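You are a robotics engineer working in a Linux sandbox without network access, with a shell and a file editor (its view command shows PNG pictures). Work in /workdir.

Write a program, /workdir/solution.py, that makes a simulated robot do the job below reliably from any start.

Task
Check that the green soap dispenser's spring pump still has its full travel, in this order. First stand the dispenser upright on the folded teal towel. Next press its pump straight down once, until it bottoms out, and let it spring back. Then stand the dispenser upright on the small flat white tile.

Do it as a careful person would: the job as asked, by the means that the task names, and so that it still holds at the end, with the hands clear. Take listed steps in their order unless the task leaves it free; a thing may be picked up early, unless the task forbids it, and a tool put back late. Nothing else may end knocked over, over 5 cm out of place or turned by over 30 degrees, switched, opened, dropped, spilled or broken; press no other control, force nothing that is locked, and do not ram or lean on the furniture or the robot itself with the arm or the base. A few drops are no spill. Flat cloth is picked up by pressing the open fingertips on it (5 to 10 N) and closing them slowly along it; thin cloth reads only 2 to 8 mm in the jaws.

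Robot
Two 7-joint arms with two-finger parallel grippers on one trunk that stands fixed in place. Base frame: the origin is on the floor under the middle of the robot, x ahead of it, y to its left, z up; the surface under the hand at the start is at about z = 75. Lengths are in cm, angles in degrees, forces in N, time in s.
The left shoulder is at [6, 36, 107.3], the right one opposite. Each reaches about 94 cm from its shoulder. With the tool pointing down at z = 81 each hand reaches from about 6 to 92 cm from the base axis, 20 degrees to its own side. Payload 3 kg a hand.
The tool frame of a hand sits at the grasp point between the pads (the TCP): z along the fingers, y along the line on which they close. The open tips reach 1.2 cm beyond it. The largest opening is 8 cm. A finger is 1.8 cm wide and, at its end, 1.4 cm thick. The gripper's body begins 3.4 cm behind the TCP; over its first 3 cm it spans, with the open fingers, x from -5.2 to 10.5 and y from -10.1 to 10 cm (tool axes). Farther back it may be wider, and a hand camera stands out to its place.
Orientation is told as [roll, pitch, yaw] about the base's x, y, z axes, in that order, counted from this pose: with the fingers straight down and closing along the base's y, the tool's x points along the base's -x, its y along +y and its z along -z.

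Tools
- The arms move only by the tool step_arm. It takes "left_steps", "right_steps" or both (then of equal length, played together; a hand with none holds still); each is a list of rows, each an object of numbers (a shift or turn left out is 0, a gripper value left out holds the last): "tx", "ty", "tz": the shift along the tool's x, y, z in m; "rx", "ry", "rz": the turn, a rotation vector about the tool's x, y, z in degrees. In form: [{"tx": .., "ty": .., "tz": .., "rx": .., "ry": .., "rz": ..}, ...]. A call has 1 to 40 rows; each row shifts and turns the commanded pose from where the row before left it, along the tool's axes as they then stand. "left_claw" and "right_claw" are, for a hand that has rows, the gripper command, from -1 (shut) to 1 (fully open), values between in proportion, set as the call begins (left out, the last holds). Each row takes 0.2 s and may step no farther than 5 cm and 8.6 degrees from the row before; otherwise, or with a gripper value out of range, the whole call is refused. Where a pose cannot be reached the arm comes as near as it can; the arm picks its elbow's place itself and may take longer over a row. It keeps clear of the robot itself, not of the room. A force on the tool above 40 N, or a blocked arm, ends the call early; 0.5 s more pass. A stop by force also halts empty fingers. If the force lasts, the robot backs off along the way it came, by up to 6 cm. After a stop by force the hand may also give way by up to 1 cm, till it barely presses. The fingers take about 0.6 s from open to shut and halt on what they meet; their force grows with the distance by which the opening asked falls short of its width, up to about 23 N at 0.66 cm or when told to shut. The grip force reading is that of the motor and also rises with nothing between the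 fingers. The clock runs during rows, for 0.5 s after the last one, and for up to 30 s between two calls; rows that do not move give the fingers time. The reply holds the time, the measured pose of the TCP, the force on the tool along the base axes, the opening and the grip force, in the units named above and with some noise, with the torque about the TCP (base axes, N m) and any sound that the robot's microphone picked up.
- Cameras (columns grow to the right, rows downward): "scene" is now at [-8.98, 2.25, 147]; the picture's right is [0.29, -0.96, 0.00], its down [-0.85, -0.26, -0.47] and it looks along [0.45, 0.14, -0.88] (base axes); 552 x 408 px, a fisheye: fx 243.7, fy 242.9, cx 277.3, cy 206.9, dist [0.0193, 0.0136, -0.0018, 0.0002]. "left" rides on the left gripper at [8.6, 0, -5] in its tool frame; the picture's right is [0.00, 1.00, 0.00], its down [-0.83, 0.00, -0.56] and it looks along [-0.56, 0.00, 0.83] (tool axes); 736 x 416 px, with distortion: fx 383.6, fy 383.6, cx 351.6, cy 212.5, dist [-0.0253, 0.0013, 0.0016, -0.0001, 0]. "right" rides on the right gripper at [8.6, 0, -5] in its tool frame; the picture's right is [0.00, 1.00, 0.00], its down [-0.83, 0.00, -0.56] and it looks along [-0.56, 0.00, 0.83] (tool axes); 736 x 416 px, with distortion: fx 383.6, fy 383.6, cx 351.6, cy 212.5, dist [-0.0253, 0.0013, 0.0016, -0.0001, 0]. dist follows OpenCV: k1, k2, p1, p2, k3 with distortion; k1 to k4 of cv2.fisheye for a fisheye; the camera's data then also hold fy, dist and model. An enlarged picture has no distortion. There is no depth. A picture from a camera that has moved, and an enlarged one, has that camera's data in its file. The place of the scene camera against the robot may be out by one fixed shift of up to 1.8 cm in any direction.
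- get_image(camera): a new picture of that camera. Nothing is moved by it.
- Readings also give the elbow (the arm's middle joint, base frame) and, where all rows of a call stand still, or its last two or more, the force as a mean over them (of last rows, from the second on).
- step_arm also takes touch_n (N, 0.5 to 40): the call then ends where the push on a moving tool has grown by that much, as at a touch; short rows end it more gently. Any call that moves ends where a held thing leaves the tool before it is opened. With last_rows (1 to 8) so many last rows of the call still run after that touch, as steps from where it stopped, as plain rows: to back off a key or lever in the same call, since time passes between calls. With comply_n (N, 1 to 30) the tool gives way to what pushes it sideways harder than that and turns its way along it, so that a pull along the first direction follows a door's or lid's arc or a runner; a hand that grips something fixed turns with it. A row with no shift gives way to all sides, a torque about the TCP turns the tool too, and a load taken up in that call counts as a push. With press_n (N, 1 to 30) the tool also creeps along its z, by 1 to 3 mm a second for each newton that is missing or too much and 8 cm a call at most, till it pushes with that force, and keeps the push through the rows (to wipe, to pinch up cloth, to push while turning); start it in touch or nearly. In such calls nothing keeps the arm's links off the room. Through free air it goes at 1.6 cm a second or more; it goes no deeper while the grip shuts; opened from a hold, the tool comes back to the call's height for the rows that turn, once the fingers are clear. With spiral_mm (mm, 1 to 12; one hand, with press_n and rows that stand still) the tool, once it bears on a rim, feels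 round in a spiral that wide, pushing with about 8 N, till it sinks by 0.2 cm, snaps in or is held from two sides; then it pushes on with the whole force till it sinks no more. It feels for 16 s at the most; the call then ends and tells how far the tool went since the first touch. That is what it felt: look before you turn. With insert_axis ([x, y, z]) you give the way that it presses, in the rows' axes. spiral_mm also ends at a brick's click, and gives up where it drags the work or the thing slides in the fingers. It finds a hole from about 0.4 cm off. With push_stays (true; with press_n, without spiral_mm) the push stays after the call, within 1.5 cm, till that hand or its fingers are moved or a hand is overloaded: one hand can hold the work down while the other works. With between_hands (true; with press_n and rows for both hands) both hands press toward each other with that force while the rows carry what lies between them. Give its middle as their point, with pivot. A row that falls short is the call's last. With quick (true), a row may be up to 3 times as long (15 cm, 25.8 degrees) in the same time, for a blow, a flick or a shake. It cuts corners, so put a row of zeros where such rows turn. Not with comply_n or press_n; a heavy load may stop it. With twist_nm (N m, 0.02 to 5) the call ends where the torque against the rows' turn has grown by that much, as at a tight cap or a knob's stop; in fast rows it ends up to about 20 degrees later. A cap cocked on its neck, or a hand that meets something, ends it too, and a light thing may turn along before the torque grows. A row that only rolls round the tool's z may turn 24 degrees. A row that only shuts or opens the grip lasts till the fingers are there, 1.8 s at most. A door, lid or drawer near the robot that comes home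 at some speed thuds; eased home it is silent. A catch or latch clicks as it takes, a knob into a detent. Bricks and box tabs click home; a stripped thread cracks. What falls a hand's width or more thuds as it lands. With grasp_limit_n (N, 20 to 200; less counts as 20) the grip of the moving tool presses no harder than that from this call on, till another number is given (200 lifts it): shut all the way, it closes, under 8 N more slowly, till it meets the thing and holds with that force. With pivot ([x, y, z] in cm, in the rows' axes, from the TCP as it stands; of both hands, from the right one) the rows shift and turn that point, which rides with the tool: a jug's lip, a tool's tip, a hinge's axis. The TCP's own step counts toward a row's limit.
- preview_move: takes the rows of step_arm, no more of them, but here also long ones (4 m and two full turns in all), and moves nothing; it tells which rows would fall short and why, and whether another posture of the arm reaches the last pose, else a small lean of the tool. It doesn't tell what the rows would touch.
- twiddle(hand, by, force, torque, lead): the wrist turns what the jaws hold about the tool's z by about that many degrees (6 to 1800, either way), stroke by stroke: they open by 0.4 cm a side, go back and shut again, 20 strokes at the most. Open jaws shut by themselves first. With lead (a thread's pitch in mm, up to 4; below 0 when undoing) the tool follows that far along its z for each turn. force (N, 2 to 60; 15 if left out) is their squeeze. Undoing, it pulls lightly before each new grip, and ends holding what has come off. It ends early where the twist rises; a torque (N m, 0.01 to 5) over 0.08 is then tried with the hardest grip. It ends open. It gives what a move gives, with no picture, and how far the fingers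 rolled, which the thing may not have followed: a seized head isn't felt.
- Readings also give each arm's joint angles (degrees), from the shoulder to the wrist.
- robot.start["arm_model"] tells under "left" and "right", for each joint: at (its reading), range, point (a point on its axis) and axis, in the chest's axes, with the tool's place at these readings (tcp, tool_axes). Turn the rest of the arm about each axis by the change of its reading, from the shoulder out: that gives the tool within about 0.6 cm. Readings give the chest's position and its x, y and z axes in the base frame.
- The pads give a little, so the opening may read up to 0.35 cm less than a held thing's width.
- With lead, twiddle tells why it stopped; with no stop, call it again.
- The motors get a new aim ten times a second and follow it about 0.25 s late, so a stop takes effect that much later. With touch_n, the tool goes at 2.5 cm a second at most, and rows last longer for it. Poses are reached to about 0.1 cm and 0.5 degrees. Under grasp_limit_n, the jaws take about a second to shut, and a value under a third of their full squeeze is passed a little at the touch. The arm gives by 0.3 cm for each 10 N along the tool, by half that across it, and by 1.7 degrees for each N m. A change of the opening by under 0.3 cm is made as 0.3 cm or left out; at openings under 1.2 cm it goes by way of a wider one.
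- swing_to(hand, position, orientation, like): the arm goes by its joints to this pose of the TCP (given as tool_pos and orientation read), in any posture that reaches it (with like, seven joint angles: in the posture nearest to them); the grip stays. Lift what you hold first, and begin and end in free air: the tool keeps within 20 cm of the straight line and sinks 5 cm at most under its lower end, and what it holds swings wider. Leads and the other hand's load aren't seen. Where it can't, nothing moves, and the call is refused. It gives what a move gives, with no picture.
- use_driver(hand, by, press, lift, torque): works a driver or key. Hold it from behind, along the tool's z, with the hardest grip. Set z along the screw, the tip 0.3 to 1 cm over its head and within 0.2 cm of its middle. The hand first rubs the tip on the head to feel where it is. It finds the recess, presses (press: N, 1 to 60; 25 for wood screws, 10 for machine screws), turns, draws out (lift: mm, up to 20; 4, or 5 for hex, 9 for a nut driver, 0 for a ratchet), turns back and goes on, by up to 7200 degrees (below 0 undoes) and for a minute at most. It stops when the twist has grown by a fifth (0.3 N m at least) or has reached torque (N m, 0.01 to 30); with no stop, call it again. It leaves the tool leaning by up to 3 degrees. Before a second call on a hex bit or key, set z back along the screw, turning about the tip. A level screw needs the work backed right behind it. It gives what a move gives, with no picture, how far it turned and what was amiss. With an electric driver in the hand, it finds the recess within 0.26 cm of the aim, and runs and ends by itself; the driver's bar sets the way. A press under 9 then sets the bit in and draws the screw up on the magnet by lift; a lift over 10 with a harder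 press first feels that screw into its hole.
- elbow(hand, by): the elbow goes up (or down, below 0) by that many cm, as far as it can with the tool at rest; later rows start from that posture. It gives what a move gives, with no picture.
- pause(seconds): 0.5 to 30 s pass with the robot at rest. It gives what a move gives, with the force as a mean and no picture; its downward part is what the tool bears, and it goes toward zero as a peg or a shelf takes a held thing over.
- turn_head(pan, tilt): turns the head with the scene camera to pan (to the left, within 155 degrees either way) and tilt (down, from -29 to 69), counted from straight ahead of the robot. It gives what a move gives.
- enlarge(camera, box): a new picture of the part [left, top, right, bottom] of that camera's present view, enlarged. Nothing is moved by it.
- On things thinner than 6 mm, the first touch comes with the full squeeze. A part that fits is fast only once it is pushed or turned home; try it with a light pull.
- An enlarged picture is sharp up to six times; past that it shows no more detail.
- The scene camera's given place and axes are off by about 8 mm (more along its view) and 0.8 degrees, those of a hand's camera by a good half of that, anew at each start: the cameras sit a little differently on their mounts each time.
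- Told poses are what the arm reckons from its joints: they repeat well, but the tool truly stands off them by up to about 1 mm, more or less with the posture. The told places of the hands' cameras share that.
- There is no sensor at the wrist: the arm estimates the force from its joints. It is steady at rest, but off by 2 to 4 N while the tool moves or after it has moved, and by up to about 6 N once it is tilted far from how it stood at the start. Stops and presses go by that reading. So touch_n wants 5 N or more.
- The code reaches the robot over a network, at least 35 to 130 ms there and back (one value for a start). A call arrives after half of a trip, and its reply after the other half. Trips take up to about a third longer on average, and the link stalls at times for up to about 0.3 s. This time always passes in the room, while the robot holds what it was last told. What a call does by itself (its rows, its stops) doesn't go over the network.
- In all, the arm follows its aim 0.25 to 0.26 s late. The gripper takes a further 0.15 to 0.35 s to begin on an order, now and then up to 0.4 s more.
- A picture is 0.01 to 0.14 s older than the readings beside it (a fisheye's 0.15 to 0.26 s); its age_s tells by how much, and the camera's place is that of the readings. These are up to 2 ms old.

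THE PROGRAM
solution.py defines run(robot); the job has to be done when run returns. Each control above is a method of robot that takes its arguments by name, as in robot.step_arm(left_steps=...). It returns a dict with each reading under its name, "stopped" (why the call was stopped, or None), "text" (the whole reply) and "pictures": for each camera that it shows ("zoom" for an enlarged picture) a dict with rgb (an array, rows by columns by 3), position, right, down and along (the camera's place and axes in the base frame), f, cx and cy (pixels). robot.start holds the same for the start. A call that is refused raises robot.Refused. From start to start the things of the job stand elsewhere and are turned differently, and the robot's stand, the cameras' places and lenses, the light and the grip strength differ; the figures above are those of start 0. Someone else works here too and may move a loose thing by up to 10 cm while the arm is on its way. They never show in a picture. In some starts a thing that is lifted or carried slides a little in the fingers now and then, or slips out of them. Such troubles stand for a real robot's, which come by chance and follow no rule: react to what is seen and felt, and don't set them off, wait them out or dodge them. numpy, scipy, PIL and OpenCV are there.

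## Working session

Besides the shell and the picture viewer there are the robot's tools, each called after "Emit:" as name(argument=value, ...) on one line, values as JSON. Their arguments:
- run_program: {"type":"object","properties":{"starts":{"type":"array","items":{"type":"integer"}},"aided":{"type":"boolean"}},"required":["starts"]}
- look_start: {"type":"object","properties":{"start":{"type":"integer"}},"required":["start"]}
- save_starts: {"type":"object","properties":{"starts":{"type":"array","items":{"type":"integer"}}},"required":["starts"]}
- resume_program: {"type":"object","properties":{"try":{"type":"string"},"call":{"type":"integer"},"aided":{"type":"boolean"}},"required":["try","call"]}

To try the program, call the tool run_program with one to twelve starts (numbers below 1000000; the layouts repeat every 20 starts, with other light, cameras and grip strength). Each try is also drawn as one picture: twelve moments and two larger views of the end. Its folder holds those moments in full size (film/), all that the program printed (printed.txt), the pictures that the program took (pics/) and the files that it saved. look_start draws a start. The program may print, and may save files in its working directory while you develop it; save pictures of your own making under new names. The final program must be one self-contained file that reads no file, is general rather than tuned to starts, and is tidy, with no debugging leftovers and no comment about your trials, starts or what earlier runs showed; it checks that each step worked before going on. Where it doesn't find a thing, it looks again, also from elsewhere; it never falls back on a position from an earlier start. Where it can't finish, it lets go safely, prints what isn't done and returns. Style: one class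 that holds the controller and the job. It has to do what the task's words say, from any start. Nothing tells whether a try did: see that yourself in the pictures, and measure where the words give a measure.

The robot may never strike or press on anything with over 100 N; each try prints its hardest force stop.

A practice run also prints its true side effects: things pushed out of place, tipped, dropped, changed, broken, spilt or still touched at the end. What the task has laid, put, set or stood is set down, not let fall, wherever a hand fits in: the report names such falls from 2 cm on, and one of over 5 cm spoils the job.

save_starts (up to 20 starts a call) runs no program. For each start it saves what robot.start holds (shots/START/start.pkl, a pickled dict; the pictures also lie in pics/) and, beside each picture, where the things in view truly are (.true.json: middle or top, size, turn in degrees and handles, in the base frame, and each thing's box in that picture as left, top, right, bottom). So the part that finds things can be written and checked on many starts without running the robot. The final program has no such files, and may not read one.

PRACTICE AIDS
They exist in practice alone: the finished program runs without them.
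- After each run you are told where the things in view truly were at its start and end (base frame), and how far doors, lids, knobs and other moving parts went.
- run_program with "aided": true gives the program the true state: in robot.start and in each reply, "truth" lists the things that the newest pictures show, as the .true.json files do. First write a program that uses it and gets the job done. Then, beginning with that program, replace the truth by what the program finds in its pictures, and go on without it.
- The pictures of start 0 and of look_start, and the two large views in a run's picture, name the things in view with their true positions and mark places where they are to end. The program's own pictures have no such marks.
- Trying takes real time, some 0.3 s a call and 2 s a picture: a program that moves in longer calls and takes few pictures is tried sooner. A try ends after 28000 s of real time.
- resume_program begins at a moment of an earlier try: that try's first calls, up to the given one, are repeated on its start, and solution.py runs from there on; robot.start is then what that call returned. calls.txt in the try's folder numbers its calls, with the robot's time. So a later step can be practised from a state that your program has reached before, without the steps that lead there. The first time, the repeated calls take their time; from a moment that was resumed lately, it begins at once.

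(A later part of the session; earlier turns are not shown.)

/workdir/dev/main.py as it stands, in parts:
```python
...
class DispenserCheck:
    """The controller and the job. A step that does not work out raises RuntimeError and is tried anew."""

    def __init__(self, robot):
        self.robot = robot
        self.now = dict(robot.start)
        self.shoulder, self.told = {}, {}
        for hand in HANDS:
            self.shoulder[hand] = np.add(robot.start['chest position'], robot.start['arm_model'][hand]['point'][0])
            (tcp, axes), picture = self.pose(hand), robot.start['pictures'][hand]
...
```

Emit:
run_program(starts=[200,201,202,203,204,205,206,207,208,209,210,211], aided=true)

```text
start 200: the program ran to its end; ended at 128 s after 110 calls; force stops 0; side effects: none; picture: runs/018_start200/film.png
truly, at the start (base frame, cm): soap dispenser middle [59.6, 35.9, 81.8], turned -123.0 degrees; folded hand towel middle [53.6, -5.0, 77.7], turned 156.0 degrees; soap dispenser pump middle [60.2, 36.7, 90.8], slid to -0.0 (shut 0.0, open 1.3); swatch tile middle [60.5, -31.8, 75.3], turned 8.0 degrees; powder compact lid middle [80.6, 25.9, 79.9], turned to 110.0 degrees (shut 0.0, open 125.0); powder compact middle [75.0, 26.7, 75.6], turned -98.0 degrees
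truly, at the end (base frame, cm): soap dispenser middle [60.6, -32.0, 82.5], turned -174.0 degrees; folded hand towel middle [53.6, -5.0, 77.7], turned 156.0 degrees; soap dispenser pump middle [61.6, -31.9, 91.4], slid to -0.0 (shut 0.0, open 1.3); swatch tile middle [60.5, -31.8, 75.3], turned 8.0 degrees
truly, parts that move: soap dispenser pump slides from 0 (shut) to 13 (open) mm: -0 at the start, -0 to 13 on the way, -0 at the end; powder compact lid turns from 0 (shut) to 125 (open) degrees: 110 at the start, 110 to 110 on the way, 110 at the end; mirror head turns from 0 (shut) to 50 (open) degrees: 0 at the start, 0 to 0 on the way, 0 at the end; mirror light button slides from 0 (shut) to 2 (open) mm: -0 at the start, -0 to -0 on the way, -0 at the end; top left desk drawer slides from 0 (shut) to 380 (open) mm: 0 at the start, 0 to 0 on the way, 0 at the end
The pump bottomed out 1.2 cm down (full travel: 1.3 cm) and sprang back.
All steps are done.

start 201: the program ran to its end; ended at 132 s after 114 calls; force stops 0; side effects: none; picture: runs/018_start201/film.png
truly, at the start (base frame, cm): soap dispenser middle [47.3, 23.5, 81.8], turned 70.0 degrees; folded hand towel middle [74.9, -10.4, 77.7], turned 107.0 degrees; soap dispenser pump middle [47.0, 22.6, 90.8], slid to -0.0 (shut 0.0, open 1.3); swatch tile middle [51.6, -11.8, 75.3], turned -53.0 degrees
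truly, at the end (base frame, cm): soap dispenser middle [51.5, -11.7, 82.5], turned 127.0 degrees; folded hand towel middle [74.9, -10.4, 77.7], turned 107.0 degrees; soap dispenser pump middle [52.1, -12.5, 91.4], slid to -0.0 (shut 0.0, open 1.3); swatch tile middle [51.6, -11.8, 75.3], turned -53.0 degrees
truly, parts that move: soap dispenser pump slides from 0 (shut) to 13 (open) mm: -0 at the start, -0 to 13 on the way, -0 at the end; powder compact lid turns from 0 (shut) to 125 (open) degrees: 110 at the start, 110 to 110 on the way, 110 at the end; top left desk drawer slides from 0 (shut) to 380 (open) mm: 0 at the start, 0 to 0 on the way, 0 at the end; mirror light button slides from 0 (shut) to 2 (open) mm: -0 at the start, -0 to -0 on the way, -0 at the end; locking flap turns from 0 (shut) to 100 (open) degrees: -0 at the start, -0 to -0 on the way, -0 at the end
The pump bottomed out 1.2 cm down (full travel: 1.3 cm) and sprang back.
All steps are done.

start 202: the program ran to its end; ended at 159 s after 146 calls; force stops 0; side effects: none; picture: runs/018_start202/film.png
truly, at the start (base frame, cm): soap dispenser middle [60.3, 44.2, 81.8], turned 15.0 degrees; folded hand towel middle [64.3, 7.8, 77.7], turned -62.0 degrees; soap dispenser pump middle [59.4, 43.9, 90.8], slid to -0.0 (shut 0.0, open 1.3); swatch tile middle [45.5, -20.0, 75.3], turned 27.0 degrees
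truly, at the end (base frame, cm): soap dispenser middle [45.6, -20.3, 82.5], turned 28.0 degrees; folded hand towel middle [64.3, 7.8, 77.7], turned -62.0 degrees; soap dispenser pump middle [44.7, -20.7, 91.4], slid to -0.0 (shut 0.0, open 1.3); swatch tile middle [45.5, -20.0, 75.3], turned 27.0 degrees
truly, parts that move: soap dispenser pump slides from 0 (shut) to 13 (open) mm: -0 at the start, -0 to 13 on the way, -0 at the end; powder compact lid turns from 0 (shut) to 125 (open) degrees: 110 at the start, 110 to 110 on the way, 110 at the end; mirror head turns from 0 (shut) to 50 (open) degrees: 0 at the start, 0 to 0 on the way, 0 at the end; top left desk drawer slides from 0 (shut) to 380 (open) mm: 0 at the start, 0 to 0 on the way, 0 at the end; mirror light button slides from 0 (shut) to 2 (open) mm: -0 at the start, -0 to -0 on the way, -0 at the end; sanitiser lid turns from 0 (shut) to 105 (open) degrees: -0 at the start, -0 to -0 on the way, -0 at the end; contour palette lid turns from 0 (shut) to 125 (open) degrees: -0 at the start, -0 to -0 on the way, -0 at the end; middle left desk drawer slides from 0 (shut) to 380 (open) mm: 0 at the start, 0 to 0 on the way, 0 at the end
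Setback: the collar is not in the jaws.
Setback: the collar is not in the jaws.
The pump bottomed out 1.2 cm down (full travel: 1.3 cm) and sprang back.
All steps are done.

start 203: the program ran to its end; ended at 139 s after 128 calls; force stops 0; side effects: none; picture: runs/018_start203/film.png
truly, at the start (base frame, cm): soap dispenser middle [73.4, 21.8, 81.8], turned 26.0 degrees; folded hand towel middle [82.9, -10.5, 77.7], turned 68.0 degrees; soap dispenser pump middle [72.5, 21.4, 90.8], slid to -0.0 (shut 0.0, open 1.3); swatch tile middle [70.9, -36.5, 75.3], turned 138.0 degrees
truly, at the end (base frame, cm): soap dispenser middle [71.1, -36.3, 82.5], turned 139.0 degrees; folded hand towel middle [82.9, -10.5, 77.7], turned 68.0 degrees; soap dispenser pump middle [71.8, -37.0, 91.4], slid to -0.0 (shut 0.0, open 1.3); swatch tile middle [70.9, -36.5, 75.3], turned 138.0 degrees
truly, parts that move: soap dispenser pump slides from 0 (shut) to 13 (open) mm: -0 at the start, -0 to 13 on the way, -0 at the end; powder compact lid turns from 0 (shut) to 125 (open) degrees: 110.1 at the start, 110.1 to 110.1 on the way, 110.1 at the end; mirror light button slides from 0 (shut) to 2 (open) mm: -0 at the start, -0 to -0 on the way, -0 at the end; top left desk drawer slides from 0 (shut) to 380 (open) mm: 0 at the start, 0 to 0 on the way, 0 at the end; sanitiser lid turns from 0 (shut) to 105 (open) degrees: -0 at the start, -0 to -0 on the way, -0 at the end
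The pump bottomed out 1.2 cm down (full travel: 1.3 cm) and sprang back.
All steps are done.

start 204: the program ran to its end; ended at 136 s after 120 calls; force stops 0; side effects: none; picture: runs/018_start204/film.png
truly, at the start (base frame, cm): soap dispenser middle [47.0, 0.7, 81.8], turned -110.0 degrees; folded hand towel middle [65.1, -20.6, 77.7], turned 108.0 degrees; soap dispenser pump middle [47.3, 1.6, 90.8], slid to -0.0 (shut 0.0, open 1.3); swatch tile middle [45.1, -55.0, 75.3], turned 8.0 degrees
truly, at the end (base frame, cm): soap dispenser middle [45.1, -55.1, 82.5], turned 8.0 degrees; folded hand towel middle [65.1, -20.6, 77.7], turned 108.0 degrees; soap dispenser pump middle [44.1, -55.2, 91.4], slid to -0.0 (shut 0.0, open 1.3); swatch tile middle [45.1, -55.0, 75.3], turned 8.0 degrees
truly, parts that move: soap dispenser pump slides from 0 (shut) to 13 (open) mm: -0 at the start, -0 to 13 on the way, -0 at the end; powder compact lid turns from 0 (shut) to 125 (open) degrees: 110 at the start, 110 to 110 on the way, 110 at the end
The pump bottomed out 1.2 cm down (full travel: 1.3 cm) and sprang back.
All steps are done.

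start 205: the program ran to its end; ended at 663 s after 538 calls; force stops 0; side effects: none; picture: runs/018_start205/film.png
truly, at the start (base frame, cm): soap dispenser middle [68.5, 30.9, 81.8], turned 141.0 degrees; folded hand towel middle [65.9, -0.7, 77.7], turned 12.0 degrees; soap dispenser pump middle [69.3, 30.3, 90.8], slid to -0.0 (shut 0.0, open 1.3); swatch tile middle [49.6, -38.7, 75.3], turned -50.0 degrees
truly, at the end (base frame, cm): soap dispenser middle [49.6, -38.7, 82.5], turned 130.0 degrees; folded hand towel middle [65.9, -0.7, 77.7], turned 12.0 degrees; soap dispenser pump middle [50.3, -39.5, 91.4], slid to -0.0 (shut 0.0, open 1.3); swatch tile middle [49.6, -38.7, 75.3], turned -50.0 degrees
truly, parts that move: soap dispenser pump slides from 0 (shut) to 13 (open) mm: -0 at the start, -0 to 13 on the way, -0 at the end; powder compact lid turns from 0 (shut) to 125 (open) degrees: 110 at the start, 110 to 110 on the way, 110 at the end; mirror head turns from 0 (shut) to 50 (open) degrees: 0 at the start, 0 to 0 on the way, 0 at the end; mirror light button slides from 0 (shut) to 2 (open) mm: -0 at the start, -0 to -0 on the way, -0 at the end; top left desk drawer slides from 0 (shut) to 380 (open) mm: 0 at the start, 0 to 0 on the way, 0 at the end; locking flap turns from 0 (shut) to 100 (open) degrees: -0 at the start, -0 to -0 on the way, -0 at the end
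Setback: the left arm fell short.
Setback: the collar is not in the jaws.
Setback: the left arm was stopped: stopped in row 2 (left hand): the held thing left the tool; the commanded pose is now the measured one.
The pump bottomed out 1.2 cm down (full travel: 1.3 cm) and sprang back.
Setback: the right arm fell short.
Setback: the right arm was stopped: stopped in row 5 (right hand): the held thing left the tool; the commanded pose is now the measured one.
Setback: the right arm fell short.
Setback: the right arm fell short.
Setback: the right arm fell short.
Setback: the right arm was stopped: stopped in row 5 (right hand): the held thing left the tool; the commanded pose is now the measured one.
Setback: the right arm fell short.
Setback: the right arm fell short.
Setback: the right arm fell short.
Setback: the right arm fell short.
Setback: the right arm fell short.
Setback: the right arm fell short.
Setback: the right arm was stopped: stopped in row 5 (right hand): the held thing left the tool; the commanded pose is now the measured one.
Setback: the dispenser has moved.
All steps are done.

start 206: the program ran to its end; ended at 124 s after 105 calls; force stops 0; side effects: none; picture: runs/018_start206/film.png
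truly, at the start (base frame, cm): soap dispenser middle [73.3, 3.1, 81.8], turned 25.0 degrees; folded hand towel middle [65.7, -20.4, 77.7], turned 40.0 degrees; soap dispenser pump middle [72.4, 2.7, 90.8], slid to -0.0 (shut 0.0, open 1.3); swatch tile middle [59.1, -48.1, 75.3], turned 162.0 degrees
truly, at the end (base frame, cm): soap dispenser middle [59.1, -48.3, 82.5], turned -17.0 degrees; folded hand towel middle [65.7, -20.4, 77.7], turned 40.0 degrees; soap dispenser pump middle [58.2, -48.0, 91.4], slid to -0.0 (shut 0.0, open 1.3); swatch tile middle [59.1, -48.1, 75.3], turned 162.0 degrees
truly, parts that move: soap dispenser pump slides from 0 (shut) to 13 (open) mm: -0 at the start, -0 to 13 on the way, -0 at the end; powder compact lid turns from 0 (shut) to 125 (open) degrees: 110 at the start, 110 to 110 on the way, 110 at the end; mirror head turns from 0 (shut) to 50 (open) degrees: 0 at the start, 0 to 0 on the way, 0 at the end; mirror light button slides from 0 (shut) to 2 (open) mm: -0 at the start, -0 to -0 on the way, -0 at the end
The pump bottomed out 1.1 cm down (full travel: 1.3 cm) and sprang back.
All steps are done.

start 207: the program ran to its end; ended at 130 s after 114 calls; force stops 0; side effects: none; picture: runs/018_start207/film.png
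truly, at the start (base frame, cm): soap dispenser middle [65.0, 25.2, 81.8], turned 115.0 degrees; folded hand towel middle [59.1, -13.7, 77.7], turned -41.0 degrees; soap dispenser pump middle [65.4, 24.3, 90.8], slid to -0.0 (shut 0.0, open 1.3); swatch tile middle [61.0, -44.9, 75.3], turned 38.0 degrees; powder compact middle [75.0, 19.8, 75.6], turned -98.0 degrees
truly, at the end (base frame, cm): soap dispenser middle [60.9, -45.1, 82.5], turned 38.0 degrees; folded hand towel middle [59.1, -13.7, 77.7], turned -41.0 degrees; soap dispenser pump middle [60.1, -45.7, 91.4], slid to -0.0 (shut 0.0, open 1.3); swatch tile middle [61.0, -44.9, 75.3], turned 38.0 degrees
truly, parts that move: soap dispenser pump slides from 0 (shut) to 13 (open) mm: -0 at the start, -0 to 13 on the way, -0 at the end; powder compact lid turns from 0 (shut) to 125 (open) degrees: 110 at the start, 110 to 110 on the way, 110 at the end; mirror light button slides from 0 (shut) to 2 (open) mm: -0 at the start, -0 to -0 on the way, -0 at the end; top left desk drawer slides from 0 (shut) to 380 (open) mm: 0 at the start, 0 to 0 on the way, 0 at the end
The pump bottomed out 1.2 cm down (full travel: 1.3 cm) and sprang back.
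All steps are done.

start 208: the program ran to its end; ended at 116 s after 100 calls; force stops 0; side effects: none; picture: runs/018_start208/film.png
truly, at the start (base frame, cm): soap dispenser middle [66.9, 8.2, 81.8], turned -73.0 degrees; folded hand towel middle [57.4, -15.7, 77.7], turned 7.0 degrees; soap dispenser pump middle [66.6, 9.1, 90.8], slid to -0.0 (shut 0.0, open 1.3); swatch tile middle [53.6, -41.4, 75.3], turned 31.0 degrees; powder compact lid middle [80.6, 19.6, 79.9], turned to 110.0 degrees (shut 0.0, open 125.0)
truly, at the end (base frame, cm): soap dispenser middle [53.6, -41.5, 82.5], turned 31.0 degrees; folded hand towel middle [57.4, -15.7, 77.7], turned 7.0 degrees; soap dispenser pump middle [52.8, -42.0, 91.4], slid to -0.0 (shut 0.0, open 1.3); swatch tile middle [53.6, -41.4, 75.3], turned 31.0 degrees
truly, parts that move: soap dispenser pump slides from 0 (shut) to 13 (open) mm: -0 at the start, -0 to 13 on the way, -0 at the end; powder compact lid turns from 0 (shut) to 125 (open) degrees: 110 at the start, 110 to 110 on the way, 110 at the end
The pump bottomed out 1.2 cm down (full travel: 1.3 cm) and sprang back.
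All steps are done.

start 209: the program ran to its end; ended at 129 s after 121 calls; force stops 0; side effects: none; picture: runs/018_start209/film.png
truly, at the start (base frame, cm): soap dispenser middle [50.5, 9.4, 81.8], turned 167.0 degrees; folded hand towel middle [74.2, -1.2, 77.7], turned -68.0 degrees; soap dispenser pump middle [51.5, 9.2, 90.8], slid to -0.0 (shut 0.0, open 1.3); swatch tile middle [49.8, -51.4, 75.3], turned -152.0 degrees; powder compact lid middle [72.7, 26.2, 79.9], turned to 110.0 degrees (shut 0.0, open 125.0)
truly, at the end (base frame, cm): soap dispenser middle [49.9, -51.4, 82.5], turned 29.0 degrees; folded hand towel middle [74.2, -1.2, 77.7], turned -68.0 degrees; soap dispenser pump middle [49.0, -51.9, 91.4], slid to -0.0 (shut 0.0, open 1.3); swatch tile middle [49.8, -51.4, 75.3], turned -152.0 degrees
truly, parts that move: soap dispenser pump slides from 0 (shut) to 13 (open) mm: -0 at the start, -0 to 13 on the way, -0 at the end; powder compact lid turns from 0 (shut) to 125 (open) degrees: 110 at the start, 110 to 110 on the way, 110 at the end; carry handle turns from 0 (shut) to 90 (open) degrees: 41.6 at the start, 41.6 to 41.6 on the way, 41.6 at the end
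The pump bottomed out 1.2 cm down (full travel: 1.3 cm) and sprang back.
All steps are done.

start 210: the program ran to its end; ended at 144 s after 129 calls; force stops 0; side effects: none; picture: runs/018_start210/film.png
truly, at the start (base frame, cm): soap dispenser middle [67.1, 17.7, 81.8], turned -72.0 degrees; folded hand towel middle [87.7, -4.0, 77.7], turned -10.0 degrees; soap dispenser pump middle [66.8, 18.6, 90.8], slid to -0.0 (shut 0.0, open 1.3); swatch tile middle [63.7, -46.7, 75.3], turned 95.0 degrees; powder compact lid middle [85.6, 17.5, 79.9], turned to 110.0 degrees (shut 0.0, open 125.0); powder compact middle [80.0, 18.3, 75.6], turned -98.0 degrees
truly, at the end (base frame, cm): soap dispenser middle [63.7, -46.6, 82.5], turned 100.0 degrees; folded hand towel middle [87.7, -4.0, 77.7], turned -10.0 degrees; soap dispenser pump middle [63.9, -47.5, 91.4], slid to -0.0 (shut 0.0, open 1.3); swatch tile middle [63.7, -46.7, 75.3], turned 95.0 degrees
truly, parts that move: soap dispenser pump slides from 0 (shut) to 13 (open) mm: -0 at the start, -0 to 13 on the way, -0 at the end; powder compact lid turns from 0 (shut) to 125 (open) degrees: 110 at the start, 110 to 110 on the way, 110 at the end
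Setback: the collar is not in the jaws.
The pump bottomed out 1.2 cm down (full travel: 1.3 cm) and sprang back.
All steps are done.

start 211: the program ran to its end; ended at 132 s after 114 calls; force stops 0; side effects: none; picture: runs/018_start211/film.png
truly, at the start (base frame, cm): soap dispenser middle [51.4, 19.0, 81.8], turned -118.0 degrees; folded hand towel middle [73.2, -11.2, 77.7], turned 78.0 degrees; soap dispenser pump middle [51.9, 19.9, 90.8], slid to -0.0 (shut 0.0, open 1.3); swatch tile middle [49.8, -26.8, 75.3], turned -3.0 degrees; powder compact lid middle [70.8, 26.2, 79.9], turned to 110.1 degrees (shut 0.0, open 125.0); powder compact middle [65.2, 27.0, 75.6], turned -98.0 degrees
truly, at the end (base frame, cm): soap dispenser middle [49.6, -26.8, 82.5], turned 177.0 degrees; folded hand towel middle [73.2, -11.2, 77.7], turned 78.0 degrees; soap dispenser pump middle [50.5, -26.8, 91.4], slid to -0.0 (shut 0.0, open 1.3); swatch tile middle [49.8, -26.8, 75.3], turned -3.0 degrees
truly, parts that move: soap dispenser pump slides from 0 (shut) to 13 (open) mm: -0 at the start, -0 to 13 on the way, -0 at the end; powder compact lid turns from 0 (shut) to 125 (open) degrees: 110.1 at the start, 110.1 to 110.1 on the way, 110.1 at the end
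The pump bottomed out 1.2 cm down (full travel: 1.3 cm) and sprang back.
All steps are done.
```

```bash
cd /workdir; grep -v "   p \|sight_\|STOP\|lookout\|deliver RAISED" runs/018_start205/log.txt | sed 's/RuntimeError//; s/cpu.*//' | cut -c1-112 | head -62
```

```text
   9.6 survey  B[-0.14 -0.24  0.22] y178.8 m0.00 t0.1/0 W[-0.52  0.14  0.  ] y-0.0 m0.04 T[-0.21  0.16  0.  ] y-
  25.9 plan left skew -20 swing 10 cost 4.7 towel [65.38 -0.56 80.5 ] 
  38.4 grasp None 3.05 42.5 [ 147  -36 -146  134   -6  -26 -205] elb 128.89
  54.9 make_safe None 7.99 0.0 [ 145  -13 -133  146    2  -21 -194] elb 136.69
  54.9 plan left skew 30 swing -21 cost 6.1 towel [65.82 -0.82 80.5 ] 
  73.8 grasp None 3.02 42.9 [ 52  40 -52 117  98  65  52] elb 128.4
  81.9 make_safe None 7.99 0.1 [ 60  24 -67 122  82  66  60] elb 134.9
  81.9 plan left skew 30 swing -17 cost 5.8 towel [66.   -1.18 80.5 ] 
  89.7 grasp None 3.02 42.6 [ 50  40 -52 116  95  68  50] elb 128.4
  99.0 make_safe None 7.99 0.0 [ 61  25 -63 118  79  68  59] elb 134.21
  99.0 plan left skew 20 swing 2 cost 4.4 towel [66.02 -1.11 80.5 ] 
 107.0 grasp None 3.05 42.7 [ 47  44 -49 106  82  81  43] elb 126.41
 125.5 set_down 80.53934054534223 7.99 0.1 [ 60  33 -52  99  77  76  66] elb 131.21
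 125.5 deliver True 7.99 0.1 [ 60  33 -52  99  77  76  66] elb 131.21
 144.3 press_pump None 7.97 0.0 [ 60  33 -52  99  78  76  65] elb 131.2
 150.8 plan right skew -20 swing -156 cost 3.2 tile [ 49.39 -38.54  75.6 ] 
 162.8 grasp None 3.05 43.0 [ 34  40  10  85 -55  75 -56] elb 126.28
 190.1 make_safe None 7.97 0.1 [ 50  47 -10  60 -35  96 -62] elb 123.11
 190.1 plan right skew -30 swing -141 cost 4.1 tile [ 49.39 -38.54  75.6 ] 
 198.3 grasp None 3.02 43.1 [ 46  40 -10  86 -44  69 -60] elb 126.3
 205.9 make_safe None 7.99 0.1 [ 50  33  -8  75 -42  87 -69] elb 129.49
 205.9 plan right skew -10 swing -161 cost 3.1 tile [ 49.39 -38.54  75.6 ] 
 213.5 grasp None 3.02 42.6 [ 45  40  -8  85 -44  72 -59] elb 126.0
 246.0 make_safe None 7.99 0.0 [ 49  38  -7  75 -40  86 -63] elb 127.18
 246.0 plan right skew -20 swing -157 cost 3.5 tile [ 49.39 -38.54  75.6 ] 
 253.8 grasp None 3.05 42.8 [ 44  38  -8  91 -48  65 -61] elb 127.41
 286.9 make_safe None 7.99 0.0 [ 48  34  -5  81 -44  81 -64] elb 128.79
 286.9 plan right skew -20 swing -154 cost 3.7 tile [ 49.39 -38.54  75.6 ] 
 294.3 grasp None 3.05 42.2 [ 43  38  -6  89 -47  67 -60] elb 127.0
 326.9 make_safe None 7.99 0.1 [ 53  35 -12  81 -40  80 -65] elb 128.51
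 326.9 plan right skew -20 swing -151 cost 4.1 tile [ 49.39 -38.54  75.6 ] 
 334.2 grasp None 3.05 42.6 [ 48  40 -13  87 -42  68 -61] elb 126.4
 345.5 make_safe None 7.99 0.0 [ 52  33 -10  79 -40  82 -68] elb 129.29
 345.5 plan right skew -20 swing -159 cost 3.8 tile [ 49.39 -38.54  75.6 ] 
 353.6 grasp None 3.05 42.6 [ 47  37 -11  92 -47  62 -62] elb 127.6
 385.3 make_safe None 7.99 0.1 [ 51  33  -9  84 -43  77 -65] elb 129.5
 385.3 plan right skew -20 swing -154 cost 4.2 tile [ 49.39 -38.54  75.6 ] 
 392.7 grasp None 3.05 42.1 [ 46  39 -10  89 -46  66 -61] elb 126.89
 425.5 make_safe None 7.99 0.0 [ 50  35  -8  81 -42  80 -64] elb 128.6
 425.5 plan right skew -20 swing -151 cost 4.5 tile [ 49.39 -38.54  75.6 ] 
 433.0 grasp None 3.05 42.8 [ 46  40  -9  87 -44  69 -60] elb 126.4
 465.5 make_safe None 7.97 0.0 [ 51  37  -9  77 -40  83 -64] elb 127.51
 465.5 plan right skew -20 swing -149 cost 4.8 tile [ 49.39 -38.54  75.6 ] 
 473.5 grasp None 3.02 42.2 [ 47  41 -10  85 -42  71 -60] elb 125.89
 502.8 make_safe None 7.99 0.1 [ 74  47 -45  75 -16  79 -76] elb 124.61
 502.8 plan right skew -20 swing -150 cost 4.9 tile [ 49.39 -38.54  75.6 ] 
 511.3 grasp None 3.05 42.8 [ 73  49 -45  89 -16  60 -74] elb 123.59
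 543.6 make_safe None 7.99 0.2 [ 73  43 -42  79 -20  76 -74] elb 126.0
 543.6 plan right skew -20 swing -152 cost 5.0 tile [ 49.39 -38.54  75.6 ] 
 551.3 grasp None 3.05 43.2 [ 70  46 -41  91 -22  58 -72] elb 124.8
 583.6 make_safe None 7.99 0.1 [ 71  41 -37  81 -24  76 -72] elb 126.99
 583.6 plan right skew -20 swing -150 cost 5.3 tile [ 49.39 -38.54  75.6 ] 
 591.5 grasp None 3.05 42.8 [ 67  45 -37  89 -25  61 -70] elb 125.1
 602.5 make_safe None 7.99 0.2 [ 71  37 -38  81 -26  76 -75] elb 128.52
 602.5 plan right skew 10 swing 17 cost 4.2 tile [ 49.39 -38.54  75.6 ] 
 609.7 grasp RAISED ('the dispenser has moved') w 7.99 0.1
 613.5 make_safe None 7.99 0.2 [ 59  60 -36  40 -13 104 -70] elb 117.19
 613.5 plan right skew 10 swing 21 cost 4.8 tile [ 49.39 -38.54  75.6 ] 
 625.4 grasp None 3.02 43.0 [ 63  53 -37  73 -15  79 -64] elb 120.92
 655.4 set_down 75.98884886302085 7.97 0.1 [ 77 -30 -56 155 -81  75 -47] elb 136.79
 657.8 stands_on_tile  B[-0.   -0.12 -0.05] y-0.0 m0.00 t0.0/0 W[-0.19  0.08  0.  ] y-0.4 m0.00 T[-0.22 -0.13  0
 657.8 deliver True 7.97 0.1 [ 80 -36 -38 150 -64  91 -51] elb 136.62
```

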